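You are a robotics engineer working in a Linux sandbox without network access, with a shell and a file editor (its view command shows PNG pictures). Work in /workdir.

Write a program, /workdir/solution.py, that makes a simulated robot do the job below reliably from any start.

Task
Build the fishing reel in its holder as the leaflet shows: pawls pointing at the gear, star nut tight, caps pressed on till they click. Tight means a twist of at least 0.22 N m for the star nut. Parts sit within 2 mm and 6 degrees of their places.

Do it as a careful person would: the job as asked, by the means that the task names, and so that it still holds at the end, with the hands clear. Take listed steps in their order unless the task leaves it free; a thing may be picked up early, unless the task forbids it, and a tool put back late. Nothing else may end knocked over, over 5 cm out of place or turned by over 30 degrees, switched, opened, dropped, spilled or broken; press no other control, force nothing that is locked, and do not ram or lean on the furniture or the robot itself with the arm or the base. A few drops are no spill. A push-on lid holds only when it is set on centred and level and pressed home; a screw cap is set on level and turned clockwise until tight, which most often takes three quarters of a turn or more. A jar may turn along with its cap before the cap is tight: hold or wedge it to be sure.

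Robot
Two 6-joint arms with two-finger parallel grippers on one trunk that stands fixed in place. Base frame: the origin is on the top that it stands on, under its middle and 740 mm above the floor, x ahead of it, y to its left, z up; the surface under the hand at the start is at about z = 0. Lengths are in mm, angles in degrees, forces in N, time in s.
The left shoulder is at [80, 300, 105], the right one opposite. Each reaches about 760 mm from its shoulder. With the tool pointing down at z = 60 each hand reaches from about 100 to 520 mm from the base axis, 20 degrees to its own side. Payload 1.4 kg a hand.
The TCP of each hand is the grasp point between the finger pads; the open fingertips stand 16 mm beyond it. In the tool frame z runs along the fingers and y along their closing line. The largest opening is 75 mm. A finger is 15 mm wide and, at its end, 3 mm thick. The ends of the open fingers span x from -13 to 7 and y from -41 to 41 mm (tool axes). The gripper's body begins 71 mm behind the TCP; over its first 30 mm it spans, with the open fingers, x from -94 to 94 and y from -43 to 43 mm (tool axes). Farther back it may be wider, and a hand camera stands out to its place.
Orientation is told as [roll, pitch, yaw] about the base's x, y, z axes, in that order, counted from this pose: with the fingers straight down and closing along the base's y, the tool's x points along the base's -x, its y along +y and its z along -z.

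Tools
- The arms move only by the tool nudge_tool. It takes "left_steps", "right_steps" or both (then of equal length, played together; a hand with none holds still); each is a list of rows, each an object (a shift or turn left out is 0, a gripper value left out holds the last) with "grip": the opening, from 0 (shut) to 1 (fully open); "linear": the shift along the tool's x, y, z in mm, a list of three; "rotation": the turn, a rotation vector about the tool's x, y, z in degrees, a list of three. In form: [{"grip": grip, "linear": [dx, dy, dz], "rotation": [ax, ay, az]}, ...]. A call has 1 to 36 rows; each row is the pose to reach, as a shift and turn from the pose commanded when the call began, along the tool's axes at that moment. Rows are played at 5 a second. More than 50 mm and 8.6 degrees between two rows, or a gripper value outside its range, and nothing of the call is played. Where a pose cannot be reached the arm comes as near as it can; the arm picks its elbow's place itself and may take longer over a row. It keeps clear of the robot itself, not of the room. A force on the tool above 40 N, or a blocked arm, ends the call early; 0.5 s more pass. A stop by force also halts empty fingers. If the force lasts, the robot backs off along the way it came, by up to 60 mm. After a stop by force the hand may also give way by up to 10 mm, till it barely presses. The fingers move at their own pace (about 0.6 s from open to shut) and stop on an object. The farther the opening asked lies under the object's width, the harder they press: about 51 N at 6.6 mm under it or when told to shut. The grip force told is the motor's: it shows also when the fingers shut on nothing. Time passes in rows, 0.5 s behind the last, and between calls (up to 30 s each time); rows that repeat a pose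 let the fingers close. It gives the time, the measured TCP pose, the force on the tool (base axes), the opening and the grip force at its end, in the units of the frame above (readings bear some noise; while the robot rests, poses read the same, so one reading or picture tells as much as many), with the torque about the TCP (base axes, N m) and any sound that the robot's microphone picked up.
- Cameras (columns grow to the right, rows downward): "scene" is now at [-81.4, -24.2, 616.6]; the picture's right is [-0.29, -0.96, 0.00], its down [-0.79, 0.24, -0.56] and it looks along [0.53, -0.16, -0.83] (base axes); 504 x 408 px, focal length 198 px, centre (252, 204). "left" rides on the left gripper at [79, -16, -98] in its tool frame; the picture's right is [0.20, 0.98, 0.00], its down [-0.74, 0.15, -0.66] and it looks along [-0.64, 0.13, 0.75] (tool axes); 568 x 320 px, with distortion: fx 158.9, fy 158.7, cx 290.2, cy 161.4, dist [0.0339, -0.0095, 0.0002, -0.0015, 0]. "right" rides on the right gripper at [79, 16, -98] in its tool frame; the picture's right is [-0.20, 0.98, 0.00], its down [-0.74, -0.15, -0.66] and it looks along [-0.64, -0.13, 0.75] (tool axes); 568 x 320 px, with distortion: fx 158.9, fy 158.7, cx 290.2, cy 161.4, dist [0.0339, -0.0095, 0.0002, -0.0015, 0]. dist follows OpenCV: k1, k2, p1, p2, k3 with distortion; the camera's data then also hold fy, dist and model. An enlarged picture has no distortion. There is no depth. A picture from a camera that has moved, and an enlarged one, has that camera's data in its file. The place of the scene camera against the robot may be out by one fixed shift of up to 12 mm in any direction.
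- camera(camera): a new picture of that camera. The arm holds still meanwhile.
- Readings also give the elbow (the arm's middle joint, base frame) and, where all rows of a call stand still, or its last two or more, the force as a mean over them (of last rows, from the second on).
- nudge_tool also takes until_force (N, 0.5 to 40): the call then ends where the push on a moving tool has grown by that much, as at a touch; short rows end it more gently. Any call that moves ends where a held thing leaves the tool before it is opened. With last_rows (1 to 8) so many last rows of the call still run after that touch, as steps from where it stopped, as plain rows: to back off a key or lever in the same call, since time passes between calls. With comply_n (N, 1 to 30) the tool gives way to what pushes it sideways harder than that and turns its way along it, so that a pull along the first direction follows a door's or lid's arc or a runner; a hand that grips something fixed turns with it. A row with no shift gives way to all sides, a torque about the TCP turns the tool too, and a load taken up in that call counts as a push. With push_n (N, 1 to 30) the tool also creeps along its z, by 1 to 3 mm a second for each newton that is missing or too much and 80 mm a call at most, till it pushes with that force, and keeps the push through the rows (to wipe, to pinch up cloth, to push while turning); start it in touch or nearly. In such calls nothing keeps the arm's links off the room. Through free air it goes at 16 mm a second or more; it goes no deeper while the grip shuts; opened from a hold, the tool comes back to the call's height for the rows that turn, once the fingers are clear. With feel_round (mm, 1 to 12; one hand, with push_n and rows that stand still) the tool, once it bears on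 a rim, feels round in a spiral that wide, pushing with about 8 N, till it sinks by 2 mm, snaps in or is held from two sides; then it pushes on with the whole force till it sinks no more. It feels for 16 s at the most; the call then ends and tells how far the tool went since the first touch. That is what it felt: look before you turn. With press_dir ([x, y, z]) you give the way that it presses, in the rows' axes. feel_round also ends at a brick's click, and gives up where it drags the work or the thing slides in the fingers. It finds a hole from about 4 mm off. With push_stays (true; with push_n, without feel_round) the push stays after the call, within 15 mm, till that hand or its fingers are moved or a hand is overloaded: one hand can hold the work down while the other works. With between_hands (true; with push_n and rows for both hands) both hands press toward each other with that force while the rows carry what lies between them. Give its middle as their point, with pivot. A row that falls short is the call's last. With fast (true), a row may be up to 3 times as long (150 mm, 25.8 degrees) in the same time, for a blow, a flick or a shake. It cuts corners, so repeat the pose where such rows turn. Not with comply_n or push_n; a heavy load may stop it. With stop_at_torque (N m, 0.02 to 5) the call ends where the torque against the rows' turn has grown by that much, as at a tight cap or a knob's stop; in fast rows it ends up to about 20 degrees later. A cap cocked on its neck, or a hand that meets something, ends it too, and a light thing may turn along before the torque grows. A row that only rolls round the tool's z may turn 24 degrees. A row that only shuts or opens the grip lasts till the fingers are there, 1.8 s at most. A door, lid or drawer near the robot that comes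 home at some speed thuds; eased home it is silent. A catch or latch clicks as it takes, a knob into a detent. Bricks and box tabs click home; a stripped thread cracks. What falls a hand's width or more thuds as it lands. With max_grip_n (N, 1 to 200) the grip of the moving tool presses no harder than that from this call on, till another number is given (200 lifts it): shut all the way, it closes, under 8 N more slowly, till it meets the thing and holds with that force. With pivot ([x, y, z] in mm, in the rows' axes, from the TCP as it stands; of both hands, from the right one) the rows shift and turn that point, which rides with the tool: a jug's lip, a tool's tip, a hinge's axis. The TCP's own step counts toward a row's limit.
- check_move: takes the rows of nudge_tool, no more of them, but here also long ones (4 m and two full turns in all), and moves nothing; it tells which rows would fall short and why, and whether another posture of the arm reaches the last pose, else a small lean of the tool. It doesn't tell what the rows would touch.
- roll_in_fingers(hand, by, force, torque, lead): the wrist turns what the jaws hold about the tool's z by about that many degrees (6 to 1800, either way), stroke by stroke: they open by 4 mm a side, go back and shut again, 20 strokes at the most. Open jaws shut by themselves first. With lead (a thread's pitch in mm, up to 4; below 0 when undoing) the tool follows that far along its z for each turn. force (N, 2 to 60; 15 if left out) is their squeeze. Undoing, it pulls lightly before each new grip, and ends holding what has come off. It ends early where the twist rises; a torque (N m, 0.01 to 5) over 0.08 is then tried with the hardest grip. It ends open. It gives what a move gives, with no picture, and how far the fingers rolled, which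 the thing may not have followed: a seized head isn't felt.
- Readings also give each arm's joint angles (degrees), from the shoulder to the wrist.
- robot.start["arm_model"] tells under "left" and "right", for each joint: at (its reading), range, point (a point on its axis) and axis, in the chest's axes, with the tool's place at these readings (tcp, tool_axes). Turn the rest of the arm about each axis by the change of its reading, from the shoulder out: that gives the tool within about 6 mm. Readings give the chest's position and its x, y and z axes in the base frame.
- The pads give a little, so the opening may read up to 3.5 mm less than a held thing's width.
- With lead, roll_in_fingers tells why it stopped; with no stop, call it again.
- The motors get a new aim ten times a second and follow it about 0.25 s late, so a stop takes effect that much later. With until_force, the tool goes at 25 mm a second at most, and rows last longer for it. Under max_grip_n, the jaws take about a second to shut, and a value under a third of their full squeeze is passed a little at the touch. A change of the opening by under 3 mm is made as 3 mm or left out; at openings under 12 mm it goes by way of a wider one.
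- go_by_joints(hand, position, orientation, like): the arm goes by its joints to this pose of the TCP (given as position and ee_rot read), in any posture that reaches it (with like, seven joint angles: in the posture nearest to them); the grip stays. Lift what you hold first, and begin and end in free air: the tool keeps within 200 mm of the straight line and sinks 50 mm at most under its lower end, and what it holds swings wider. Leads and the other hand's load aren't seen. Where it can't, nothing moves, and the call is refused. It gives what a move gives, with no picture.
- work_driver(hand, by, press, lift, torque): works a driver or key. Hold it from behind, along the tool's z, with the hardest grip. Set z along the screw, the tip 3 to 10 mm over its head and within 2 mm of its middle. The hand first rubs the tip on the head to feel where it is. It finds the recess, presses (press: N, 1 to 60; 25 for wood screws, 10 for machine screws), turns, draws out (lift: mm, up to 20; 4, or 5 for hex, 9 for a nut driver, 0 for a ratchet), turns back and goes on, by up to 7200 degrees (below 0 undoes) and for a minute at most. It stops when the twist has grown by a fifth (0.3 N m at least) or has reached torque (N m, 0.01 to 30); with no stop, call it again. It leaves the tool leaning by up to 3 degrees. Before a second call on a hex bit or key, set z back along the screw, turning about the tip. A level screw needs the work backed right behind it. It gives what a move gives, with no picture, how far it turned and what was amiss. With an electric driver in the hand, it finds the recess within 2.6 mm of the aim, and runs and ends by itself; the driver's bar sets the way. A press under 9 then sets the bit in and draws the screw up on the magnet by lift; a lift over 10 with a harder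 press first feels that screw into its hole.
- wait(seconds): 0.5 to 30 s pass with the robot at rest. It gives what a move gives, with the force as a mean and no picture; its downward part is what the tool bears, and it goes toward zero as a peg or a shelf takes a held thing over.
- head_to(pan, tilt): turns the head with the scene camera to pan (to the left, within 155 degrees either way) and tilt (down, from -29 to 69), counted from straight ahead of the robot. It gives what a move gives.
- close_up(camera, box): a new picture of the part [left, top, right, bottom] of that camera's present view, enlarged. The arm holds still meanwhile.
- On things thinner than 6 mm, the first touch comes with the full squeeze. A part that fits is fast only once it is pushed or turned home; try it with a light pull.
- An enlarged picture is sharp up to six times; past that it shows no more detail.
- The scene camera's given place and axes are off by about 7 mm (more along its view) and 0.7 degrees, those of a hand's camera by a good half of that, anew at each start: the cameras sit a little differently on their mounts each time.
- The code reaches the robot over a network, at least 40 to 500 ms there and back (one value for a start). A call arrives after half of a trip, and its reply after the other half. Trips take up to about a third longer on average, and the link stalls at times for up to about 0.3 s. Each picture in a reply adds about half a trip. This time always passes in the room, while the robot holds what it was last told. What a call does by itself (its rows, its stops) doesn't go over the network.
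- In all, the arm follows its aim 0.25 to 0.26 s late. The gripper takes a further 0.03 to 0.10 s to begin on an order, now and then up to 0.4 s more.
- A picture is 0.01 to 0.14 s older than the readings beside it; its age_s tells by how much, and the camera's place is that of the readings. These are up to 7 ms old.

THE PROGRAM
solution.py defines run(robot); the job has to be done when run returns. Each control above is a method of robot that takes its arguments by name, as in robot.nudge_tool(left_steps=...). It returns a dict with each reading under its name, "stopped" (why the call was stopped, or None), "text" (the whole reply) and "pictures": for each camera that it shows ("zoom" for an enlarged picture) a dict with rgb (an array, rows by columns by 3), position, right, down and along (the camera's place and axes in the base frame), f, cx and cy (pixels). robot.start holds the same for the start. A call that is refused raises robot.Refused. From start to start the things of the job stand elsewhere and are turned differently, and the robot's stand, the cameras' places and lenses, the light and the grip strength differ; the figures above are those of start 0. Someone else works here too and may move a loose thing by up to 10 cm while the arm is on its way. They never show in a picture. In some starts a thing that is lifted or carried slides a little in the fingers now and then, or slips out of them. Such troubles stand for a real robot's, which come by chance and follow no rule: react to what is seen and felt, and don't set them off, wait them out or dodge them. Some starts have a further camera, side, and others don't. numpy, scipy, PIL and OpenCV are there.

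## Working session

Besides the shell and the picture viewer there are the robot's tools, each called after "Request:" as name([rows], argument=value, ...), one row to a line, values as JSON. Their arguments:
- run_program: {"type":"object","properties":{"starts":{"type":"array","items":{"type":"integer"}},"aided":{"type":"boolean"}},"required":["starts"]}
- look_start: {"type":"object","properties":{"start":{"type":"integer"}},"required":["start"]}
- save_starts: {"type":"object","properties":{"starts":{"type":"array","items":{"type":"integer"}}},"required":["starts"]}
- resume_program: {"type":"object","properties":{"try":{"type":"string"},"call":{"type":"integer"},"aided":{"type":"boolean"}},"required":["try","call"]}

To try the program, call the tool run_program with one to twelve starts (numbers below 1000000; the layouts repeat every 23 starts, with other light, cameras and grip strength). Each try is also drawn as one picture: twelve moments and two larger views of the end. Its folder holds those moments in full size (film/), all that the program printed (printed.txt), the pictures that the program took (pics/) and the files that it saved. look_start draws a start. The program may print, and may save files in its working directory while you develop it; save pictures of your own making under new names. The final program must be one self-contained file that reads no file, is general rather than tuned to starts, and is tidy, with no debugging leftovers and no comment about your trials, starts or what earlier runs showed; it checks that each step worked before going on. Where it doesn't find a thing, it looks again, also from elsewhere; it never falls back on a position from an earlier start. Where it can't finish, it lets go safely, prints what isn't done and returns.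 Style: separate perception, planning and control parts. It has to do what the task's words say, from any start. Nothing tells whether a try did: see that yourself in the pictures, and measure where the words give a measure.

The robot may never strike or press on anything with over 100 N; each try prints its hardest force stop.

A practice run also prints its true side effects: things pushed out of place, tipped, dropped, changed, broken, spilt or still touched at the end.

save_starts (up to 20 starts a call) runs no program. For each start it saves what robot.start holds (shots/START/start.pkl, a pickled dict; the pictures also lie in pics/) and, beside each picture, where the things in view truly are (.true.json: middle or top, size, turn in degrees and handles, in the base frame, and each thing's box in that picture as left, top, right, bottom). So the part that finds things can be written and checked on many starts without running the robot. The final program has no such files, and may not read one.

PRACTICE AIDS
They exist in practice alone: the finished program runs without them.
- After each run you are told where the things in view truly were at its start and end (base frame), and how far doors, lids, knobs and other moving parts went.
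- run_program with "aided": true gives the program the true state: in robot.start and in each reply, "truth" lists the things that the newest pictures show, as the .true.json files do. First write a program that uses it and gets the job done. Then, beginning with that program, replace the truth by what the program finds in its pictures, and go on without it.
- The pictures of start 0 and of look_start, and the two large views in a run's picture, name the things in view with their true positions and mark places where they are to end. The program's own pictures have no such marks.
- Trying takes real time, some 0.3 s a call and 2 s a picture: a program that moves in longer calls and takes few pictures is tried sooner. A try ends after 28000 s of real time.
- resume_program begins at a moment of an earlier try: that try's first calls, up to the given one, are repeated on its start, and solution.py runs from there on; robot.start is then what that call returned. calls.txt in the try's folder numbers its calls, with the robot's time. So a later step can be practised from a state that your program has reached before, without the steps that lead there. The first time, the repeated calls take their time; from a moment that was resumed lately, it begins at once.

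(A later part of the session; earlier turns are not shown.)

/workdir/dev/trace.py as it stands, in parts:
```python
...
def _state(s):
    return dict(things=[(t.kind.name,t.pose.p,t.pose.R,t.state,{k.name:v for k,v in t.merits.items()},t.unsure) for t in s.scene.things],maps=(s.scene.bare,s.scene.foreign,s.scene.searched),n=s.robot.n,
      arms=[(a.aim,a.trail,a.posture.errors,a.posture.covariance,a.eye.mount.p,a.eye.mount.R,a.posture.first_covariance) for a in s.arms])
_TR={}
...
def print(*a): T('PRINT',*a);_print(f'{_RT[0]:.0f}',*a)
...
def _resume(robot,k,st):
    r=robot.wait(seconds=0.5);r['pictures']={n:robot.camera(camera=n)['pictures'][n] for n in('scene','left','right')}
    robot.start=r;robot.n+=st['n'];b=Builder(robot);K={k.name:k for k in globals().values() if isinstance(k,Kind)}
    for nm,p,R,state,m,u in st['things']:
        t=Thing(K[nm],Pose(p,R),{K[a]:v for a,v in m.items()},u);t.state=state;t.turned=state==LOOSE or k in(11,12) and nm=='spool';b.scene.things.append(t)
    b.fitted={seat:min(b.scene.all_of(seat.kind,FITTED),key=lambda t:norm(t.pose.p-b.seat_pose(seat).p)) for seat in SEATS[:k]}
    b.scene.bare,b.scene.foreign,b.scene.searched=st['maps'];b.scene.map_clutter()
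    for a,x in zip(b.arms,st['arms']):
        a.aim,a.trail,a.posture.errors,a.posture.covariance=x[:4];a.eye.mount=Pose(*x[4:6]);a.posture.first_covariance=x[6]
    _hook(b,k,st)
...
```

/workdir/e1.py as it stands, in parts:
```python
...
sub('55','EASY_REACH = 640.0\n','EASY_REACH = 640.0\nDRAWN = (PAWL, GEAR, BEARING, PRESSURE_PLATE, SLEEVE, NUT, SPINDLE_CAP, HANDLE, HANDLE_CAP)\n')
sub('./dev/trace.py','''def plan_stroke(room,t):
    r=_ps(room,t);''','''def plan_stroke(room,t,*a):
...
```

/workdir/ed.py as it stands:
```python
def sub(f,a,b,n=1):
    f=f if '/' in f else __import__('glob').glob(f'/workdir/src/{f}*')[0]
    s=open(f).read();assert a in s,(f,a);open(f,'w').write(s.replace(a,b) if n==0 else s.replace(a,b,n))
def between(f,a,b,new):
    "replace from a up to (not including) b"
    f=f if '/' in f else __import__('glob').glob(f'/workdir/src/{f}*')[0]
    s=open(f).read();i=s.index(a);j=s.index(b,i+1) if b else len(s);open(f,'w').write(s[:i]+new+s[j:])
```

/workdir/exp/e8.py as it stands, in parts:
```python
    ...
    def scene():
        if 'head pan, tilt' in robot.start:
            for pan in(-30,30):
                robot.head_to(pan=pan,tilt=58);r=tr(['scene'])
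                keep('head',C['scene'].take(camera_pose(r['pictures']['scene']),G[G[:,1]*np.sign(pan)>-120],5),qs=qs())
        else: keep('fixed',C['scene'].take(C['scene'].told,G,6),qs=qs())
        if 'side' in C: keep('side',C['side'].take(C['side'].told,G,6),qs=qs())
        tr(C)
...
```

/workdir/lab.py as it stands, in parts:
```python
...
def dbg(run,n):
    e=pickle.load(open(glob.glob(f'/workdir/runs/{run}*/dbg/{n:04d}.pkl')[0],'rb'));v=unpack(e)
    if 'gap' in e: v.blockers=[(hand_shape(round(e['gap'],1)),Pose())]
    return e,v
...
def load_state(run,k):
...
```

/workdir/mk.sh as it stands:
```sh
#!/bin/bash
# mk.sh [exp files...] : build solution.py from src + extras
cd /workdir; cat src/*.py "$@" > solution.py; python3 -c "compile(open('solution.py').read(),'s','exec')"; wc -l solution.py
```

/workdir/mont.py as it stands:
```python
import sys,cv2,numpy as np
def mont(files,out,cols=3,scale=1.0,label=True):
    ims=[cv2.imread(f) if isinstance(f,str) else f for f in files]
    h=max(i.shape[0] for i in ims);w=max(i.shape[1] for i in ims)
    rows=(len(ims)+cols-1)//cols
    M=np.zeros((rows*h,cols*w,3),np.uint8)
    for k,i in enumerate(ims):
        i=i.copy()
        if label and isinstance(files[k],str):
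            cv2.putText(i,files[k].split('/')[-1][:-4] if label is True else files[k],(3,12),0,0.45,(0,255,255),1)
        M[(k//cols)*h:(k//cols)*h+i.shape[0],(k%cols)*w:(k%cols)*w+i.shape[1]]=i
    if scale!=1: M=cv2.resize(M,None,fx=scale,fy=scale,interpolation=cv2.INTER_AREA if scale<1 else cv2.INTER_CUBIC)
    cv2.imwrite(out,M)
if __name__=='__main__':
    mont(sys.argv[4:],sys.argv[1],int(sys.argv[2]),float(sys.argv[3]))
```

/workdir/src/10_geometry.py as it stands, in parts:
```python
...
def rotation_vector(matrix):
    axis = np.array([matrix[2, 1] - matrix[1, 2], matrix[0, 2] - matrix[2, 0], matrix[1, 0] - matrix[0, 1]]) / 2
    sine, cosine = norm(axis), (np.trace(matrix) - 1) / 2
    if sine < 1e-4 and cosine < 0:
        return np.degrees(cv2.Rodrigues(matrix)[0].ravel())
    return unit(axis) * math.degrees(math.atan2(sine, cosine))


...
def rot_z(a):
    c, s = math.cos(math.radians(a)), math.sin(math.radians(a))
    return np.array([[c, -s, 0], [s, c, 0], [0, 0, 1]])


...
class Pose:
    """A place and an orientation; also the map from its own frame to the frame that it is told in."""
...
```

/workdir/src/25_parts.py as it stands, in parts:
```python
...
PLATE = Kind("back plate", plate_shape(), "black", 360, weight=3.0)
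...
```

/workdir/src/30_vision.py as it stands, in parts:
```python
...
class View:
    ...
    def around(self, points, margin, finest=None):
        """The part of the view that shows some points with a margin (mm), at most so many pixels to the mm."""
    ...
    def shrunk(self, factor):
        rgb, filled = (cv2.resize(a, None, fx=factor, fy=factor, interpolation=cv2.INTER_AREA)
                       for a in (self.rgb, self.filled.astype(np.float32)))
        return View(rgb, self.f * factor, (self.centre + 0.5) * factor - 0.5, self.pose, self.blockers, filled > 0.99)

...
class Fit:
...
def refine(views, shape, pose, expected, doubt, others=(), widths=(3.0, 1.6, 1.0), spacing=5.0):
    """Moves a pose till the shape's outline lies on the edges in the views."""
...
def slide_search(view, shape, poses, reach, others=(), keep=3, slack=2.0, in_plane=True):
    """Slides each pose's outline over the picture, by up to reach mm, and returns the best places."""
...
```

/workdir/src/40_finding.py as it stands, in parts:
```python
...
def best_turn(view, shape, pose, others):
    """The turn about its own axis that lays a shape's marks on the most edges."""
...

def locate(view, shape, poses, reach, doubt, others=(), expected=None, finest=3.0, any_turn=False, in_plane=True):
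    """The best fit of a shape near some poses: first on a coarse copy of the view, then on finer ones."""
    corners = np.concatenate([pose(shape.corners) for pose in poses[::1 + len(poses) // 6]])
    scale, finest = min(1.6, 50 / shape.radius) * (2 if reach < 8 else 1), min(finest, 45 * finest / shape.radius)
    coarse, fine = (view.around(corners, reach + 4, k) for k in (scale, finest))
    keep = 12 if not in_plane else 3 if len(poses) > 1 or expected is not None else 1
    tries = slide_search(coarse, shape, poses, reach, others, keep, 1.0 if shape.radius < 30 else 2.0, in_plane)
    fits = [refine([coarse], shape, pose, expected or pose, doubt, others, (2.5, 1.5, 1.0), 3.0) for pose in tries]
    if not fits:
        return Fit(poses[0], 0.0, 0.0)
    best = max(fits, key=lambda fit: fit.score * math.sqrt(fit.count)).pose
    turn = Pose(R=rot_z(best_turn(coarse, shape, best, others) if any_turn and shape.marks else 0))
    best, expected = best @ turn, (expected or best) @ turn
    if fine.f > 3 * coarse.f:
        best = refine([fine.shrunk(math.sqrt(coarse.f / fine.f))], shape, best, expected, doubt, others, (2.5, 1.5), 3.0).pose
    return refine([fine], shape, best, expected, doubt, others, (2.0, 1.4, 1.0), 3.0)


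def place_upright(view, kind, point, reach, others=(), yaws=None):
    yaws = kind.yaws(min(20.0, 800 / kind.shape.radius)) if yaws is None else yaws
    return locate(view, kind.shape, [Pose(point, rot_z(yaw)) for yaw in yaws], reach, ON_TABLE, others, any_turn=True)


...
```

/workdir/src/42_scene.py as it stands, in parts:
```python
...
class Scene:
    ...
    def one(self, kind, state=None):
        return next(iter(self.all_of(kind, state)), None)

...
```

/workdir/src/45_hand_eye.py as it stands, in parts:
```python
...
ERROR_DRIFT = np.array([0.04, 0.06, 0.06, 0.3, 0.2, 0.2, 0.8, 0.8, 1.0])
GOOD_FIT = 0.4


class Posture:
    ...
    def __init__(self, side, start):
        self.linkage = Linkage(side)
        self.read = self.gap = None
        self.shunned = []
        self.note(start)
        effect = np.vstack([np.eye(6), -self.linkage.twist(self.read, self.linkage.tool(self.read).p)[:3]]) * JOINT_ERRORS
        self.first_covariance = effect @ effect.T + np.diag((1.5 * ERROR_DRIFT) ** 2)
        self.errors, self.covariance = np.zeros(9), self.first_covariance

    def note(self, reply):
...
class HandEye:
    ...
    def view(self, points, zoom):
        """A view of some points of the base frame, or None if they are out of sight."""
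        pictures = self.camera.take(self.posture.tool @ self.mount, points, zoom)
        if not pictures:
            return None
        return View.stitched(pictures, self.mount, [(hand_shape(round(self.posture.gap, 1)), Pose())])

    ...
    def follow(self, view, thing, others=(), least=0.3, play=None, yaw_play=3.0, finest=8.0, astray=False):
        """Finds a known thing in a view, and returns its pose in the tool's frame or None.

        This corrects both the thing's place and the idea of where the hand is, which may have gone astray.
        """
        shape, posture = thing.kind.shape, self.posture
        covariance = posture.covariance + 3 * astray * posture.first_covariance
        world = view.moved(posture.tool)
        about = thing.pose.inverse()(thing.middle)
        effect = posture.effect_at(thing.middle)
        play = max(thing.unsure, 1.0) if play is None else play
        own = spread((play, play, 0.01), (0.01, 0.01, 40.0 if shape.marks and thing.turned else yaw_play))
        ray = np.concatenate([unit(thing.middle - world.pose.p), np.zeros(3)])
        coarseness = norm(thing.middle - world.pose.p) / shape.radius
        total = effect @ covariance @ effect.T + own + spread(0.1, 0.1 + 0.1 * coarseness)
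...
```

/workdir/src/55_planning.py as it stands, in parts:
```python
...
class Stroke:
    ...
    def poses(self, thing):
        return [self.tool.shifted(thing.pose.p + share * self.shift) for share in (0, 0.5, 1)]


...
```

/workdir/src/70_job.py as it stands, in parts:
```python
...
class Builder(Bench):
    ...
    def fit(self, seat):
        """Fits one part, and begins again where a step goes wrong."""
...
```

View /workdir/runs/026_start7/film.png

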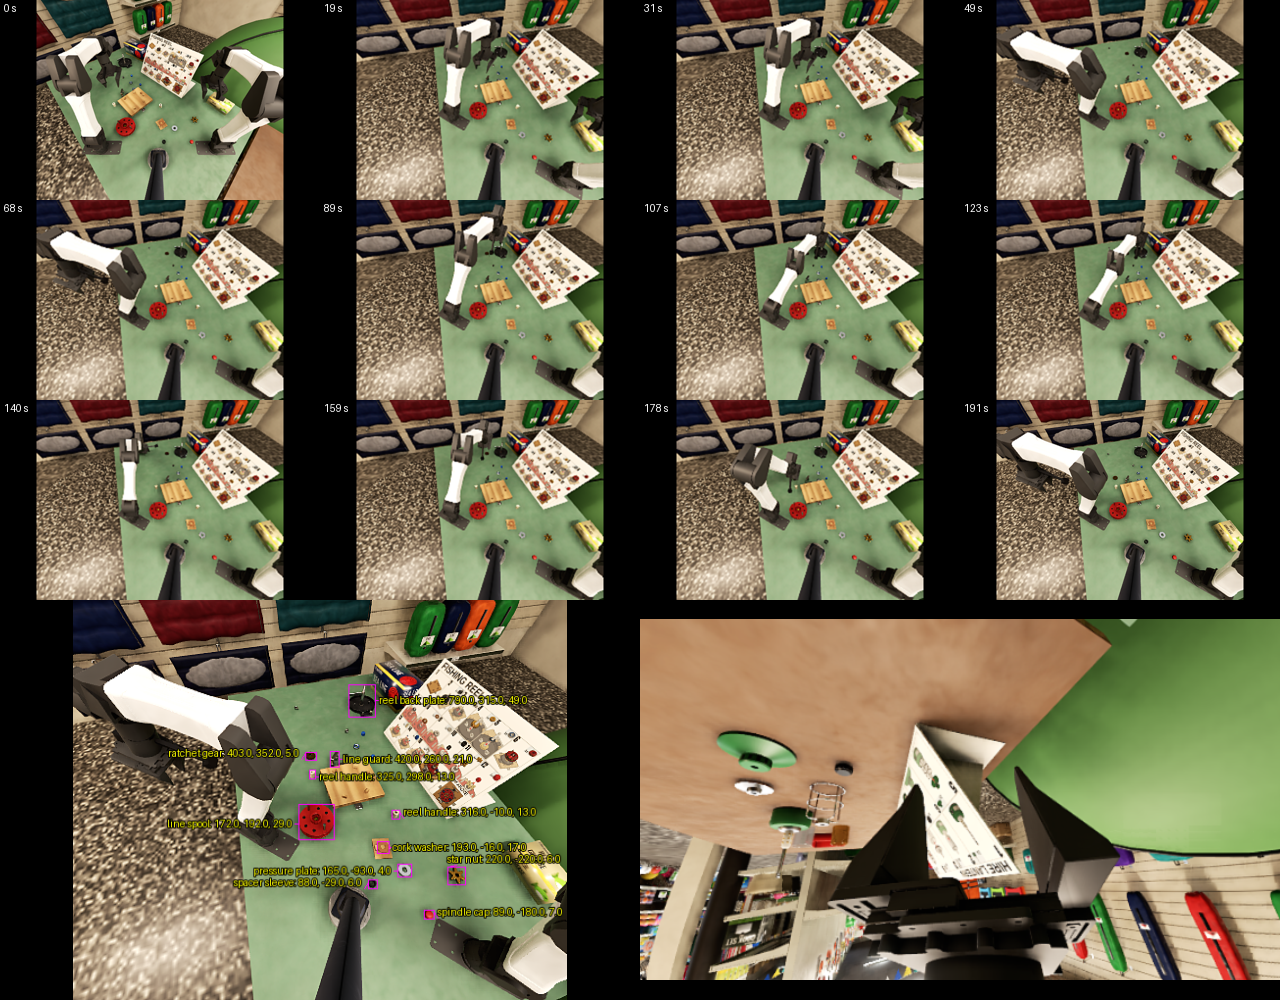

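```bash
cd /workdir && cat > e2.py <<'E'
from ed import *
between('40','def locate(','def place_upright','''def locate(view, shape, poses, reach, doubt, others=(), expected=None, finest=3.0, any_turn=False, in_plane=True):
    """The best fit of a shape near some poses: first on a coarse copy of the view, then on finer ones."""
    corners = np.concatenate([pose(shape.corners) for pose in poses[::1 + len(poses) // 6]])
    scale = min(1.6, 50 / shape.radius) * (2 if reach < 8 or not in_plane and shape.radius > 30 else 1)
    coarse, fine = (view.around(corners, reach + 4, k) for k in (scale, min(finest, 45 * finest / shape.radius)))
    keep = 12 if not in_plane else 3 if len(poses) > 1 or expected is not None else 1
    tries = slide_search(coarse, shape, poses, reach, others, keep, 1.0 if shape.radius < 30 else 2.0, in_plane)
    fits = [refine([coarse], shape, pose, expected or pose, doubt, others, (2.5, 1.5, 1.0), 3.0) for pose in tries]
    if not fits:
        return Fit(poses[0], 0.0, 0.0)
    best = max(fits, key=lambda fit: fit.score * math.sqrt(fit.count)).pose
    turn = Pose(R=rot_z(best_turn(coarse, shape, best, others) if any_turn and shape.marks else 0))
    best, expected = best @ turn, (expected or best) @ turn
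    if fine.f > 3 * coarse.f:
        best = refine([fine.shrunk(math.sqrt(coarse.f / fine.f))], shape, best, expected, doubt, others, (2.5, 1.5), 3.0).pose
    return refine([fine], shape, best, expected, doubt, others, (2.0, 1.4, 1.0), 3.0)


''')
sub('45','4, 45)','4, 30 if astray else 45)')
E
python3 e2.py; cat > t60.py <<'E'
from lab import *
import lab
lo=lab.locate;F=[]
def L(world,shape,poses,reach,*a):
    f=lo(world,shape,poses,reach,*a);F.append(f);print('   reach',round(reach,1),'score',round(f.score,2),f.pose.p-a[2].p,rotation_vector(f.pose.R@a[2].R.T));return f
lab.locate=L
for run,ns in (('026_start7',(18,21,24,27)),('026_start4',(11,12))):
  for n in ns:
    b=load_state(run,0);a=b.arms[0]
    e,v=dbg(run,n);tool=Pose(*e['tool']);a.posture.read=e['read'];a.posture.gap=e['gap']
    pl=[t for t in e['things'] if t[0]=='back plate'][0];t=b.scene.one(PLATE);t.pose=Pose(pl[1],pl[2]);t.unsure=2
    t0=time.time();r=a.eye.follow(v,t,[],0.4,play=3.0,astray=True)
    print(n,bool(r),a.posture.errors,time.time()-t0)
E
python3 t60.py; grep -n "def shrunk" -A22 src/30_vision.py
```

```text
   reach 30.0 score 0.18 [16.94  9.67 28.53] [-0.26 -4.53 11.  ]
18 False [ 0.09  0.01  0.02  1.56 -0.22 -1.83  6.78  1.65 -0.31] 0.3908257484436035
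   reach 30.0 score 0.5 [11.07  9.44 15.74] [ 0.05 -1.96  0.43]
21 True [-0.59  0.92 -0.08  2.86 -0.6  -1.64  5.46  4.16 -0.86] 0.3652787208557129
   reach 30.0 score 0.26 [ 4.06  5.54 22.91] [-0.7  -5.78 -3.61]
24 False [ 0.09  0.01  0.02  1.56 -0.22 -1.83  6.78  1.65 -0.31] 0.3809337615966797
   reach 30.0 score 0.51 [ 9.09  8.75 13.08] [ 0.06 -1.75  0.1 ]
27 True [-0.55  0.72  0.    2.73 -0.39 -1.77  6.25  3.57 -0.48] 0.37716102600097656
   reach 30.0 score 0.63 [-0.71 -1.01  3.73] [ 0.86 -0.25 -0.04]
11 True [ 0.24  0.14 -0.02 -1.77 -0.08 -1.58 -6.36  0.76  0.75] 0.3298816680908203
   reach 30.0 score 0.63 [-1.17 -0.43  3.76] [ 0.86 -0.28  1.58]
12 True [ 0.18  0.13 -0.02 -1.75 -0.87 -1.28 -5.95  3.05  0.62] 0.326401948928833
63:    def shrunk(self, factor):
64-        rgb, filled = (cv2.resize(a, None, fx=factor, fy=factor, interpolation=cv2.INTER_AREA)
65-                       for a in (self.rgb, self.filled.astype(np.float32)))
66-        return View(rgb, self.f * factor, (self.centre + 0.5) * factor - 0.5, self.pose, self.blockers, filled > 0.99)
67-
68-    def seen_from(self, pose):
69-        """The same picture, with another idea of where its camera was."""
70-        view = copy.copy(self)
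71-        view.pose = pose
72-        return view
73-
74-    def moved(self, by):
75-        """The same view, told in another frame."""
76-        view = copy.copy(self)
77-        view.pose, view.blockers = by @ self.pose, [(shape, by @ pose) for shape, pose in self.blockers]
78-        return view
79-
80-    def sample(self, image, pixels):
81-        at = np.clip(np.round(pixels), 0, self.size - 1).astype(int)
82-        return image[at[..., 1], at[..., 0]]
83-
84-    def project(self, points):
85-        local = (np.asarray(points, float) - self.pose.p) @ self.pose.R
```

```bash
cd /workdir && python3 - <<'E'
from ed import *
sub('45','covariance = posture.covariance + 3 * astray * posture.first_covariance','covariance = posture.covariance + astray * np.diag(STRAY ** 2)')
sub('45','GOOD_FIT = 0.4\n','STRAY = np.array([0.4, 0.4, 0.4, 0.7, 0.5, 0.5, 5.0, 5.0, 5.0])\nGOOD_FIT = 0.4\n')
sub('45','''        self.first_covariance = effect @ effect.T + np.diag((1.5 * ERROR_DRIFT) ** 2)
        self.errors, self.covariance = np.zeros(9), self.first_covariance
''','''        self.errors, self.covariance = np.zeros(9), effect @ effect.T + np.diag((1.5 * ERROR_DRIFT) ** 2)
''')
sub('./dev/trace.py',',a.posture.first_covariance) for',') for')
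sub('./dev/trace.py',';a.posture.first_covariance=x[6]','')
E
grep -n first_cov src/* ; python3 t60.py
```

```text
   reach 29.5 score 0.24 [19.72 10.36 26.77] [ 0.47 -1.55  3.7 ]
18 False [ 0.09  0.01  0.02  1.56 -0.22 -1.83  6.78  1.65 -0.31] 0.40335655212402344
   reach 29.5 score 0.5 [11.03  9.44 15.73] [ 0.05 -1.92  0.39]
21 True [-0.26  0.48  0.34  2.65 -0.3  -1.81  3.53 -1.6  -3.57] 0.4040205478668213
   reach 29.4 score 0.5 [10.94  8.65 14.75] [ 0.13 -1.78  0.15]
24 True [-0.23  0.46  0.32  2.57 -0.31 -1.89  3.11 -1.22 -3.42] 0.4048891067504883
   reach 29.6 score 0.51 [ 9.06  8.75 13.06] [ 0.06 -1.71  0.07]
27 True [-0.24  0.39  0.31  2.56 -0.29 -1.84  4.55 -1.38 -2.58] 0.4069797992706299
   reach 30.0 score 0.63 [-0.72 -1.01  3.74] [ 0.86 -0.24 -0.02]
11 True [ 0.1   0.07  0.   -1.76  0.15 -1.61 -6.34  1.9   0.05] 0.3228437900543213
   reach 30.0 score 0.63 [-1.18 -0.44  3.76] [ 0.85 -0.26  1.59]
12 True [ 0.06  0.07 -0.   -1.75  0.04 -1.56 -5.91  2.16 -0.  ] 0.3062894344329834
```

```bash
cd /workdir && ./mk.sh dev/trace.py && python3 -m pyflakes solution.py 2>/dev/null | head; python3 -c "import solution"
```

```text
2871 solution.py
```

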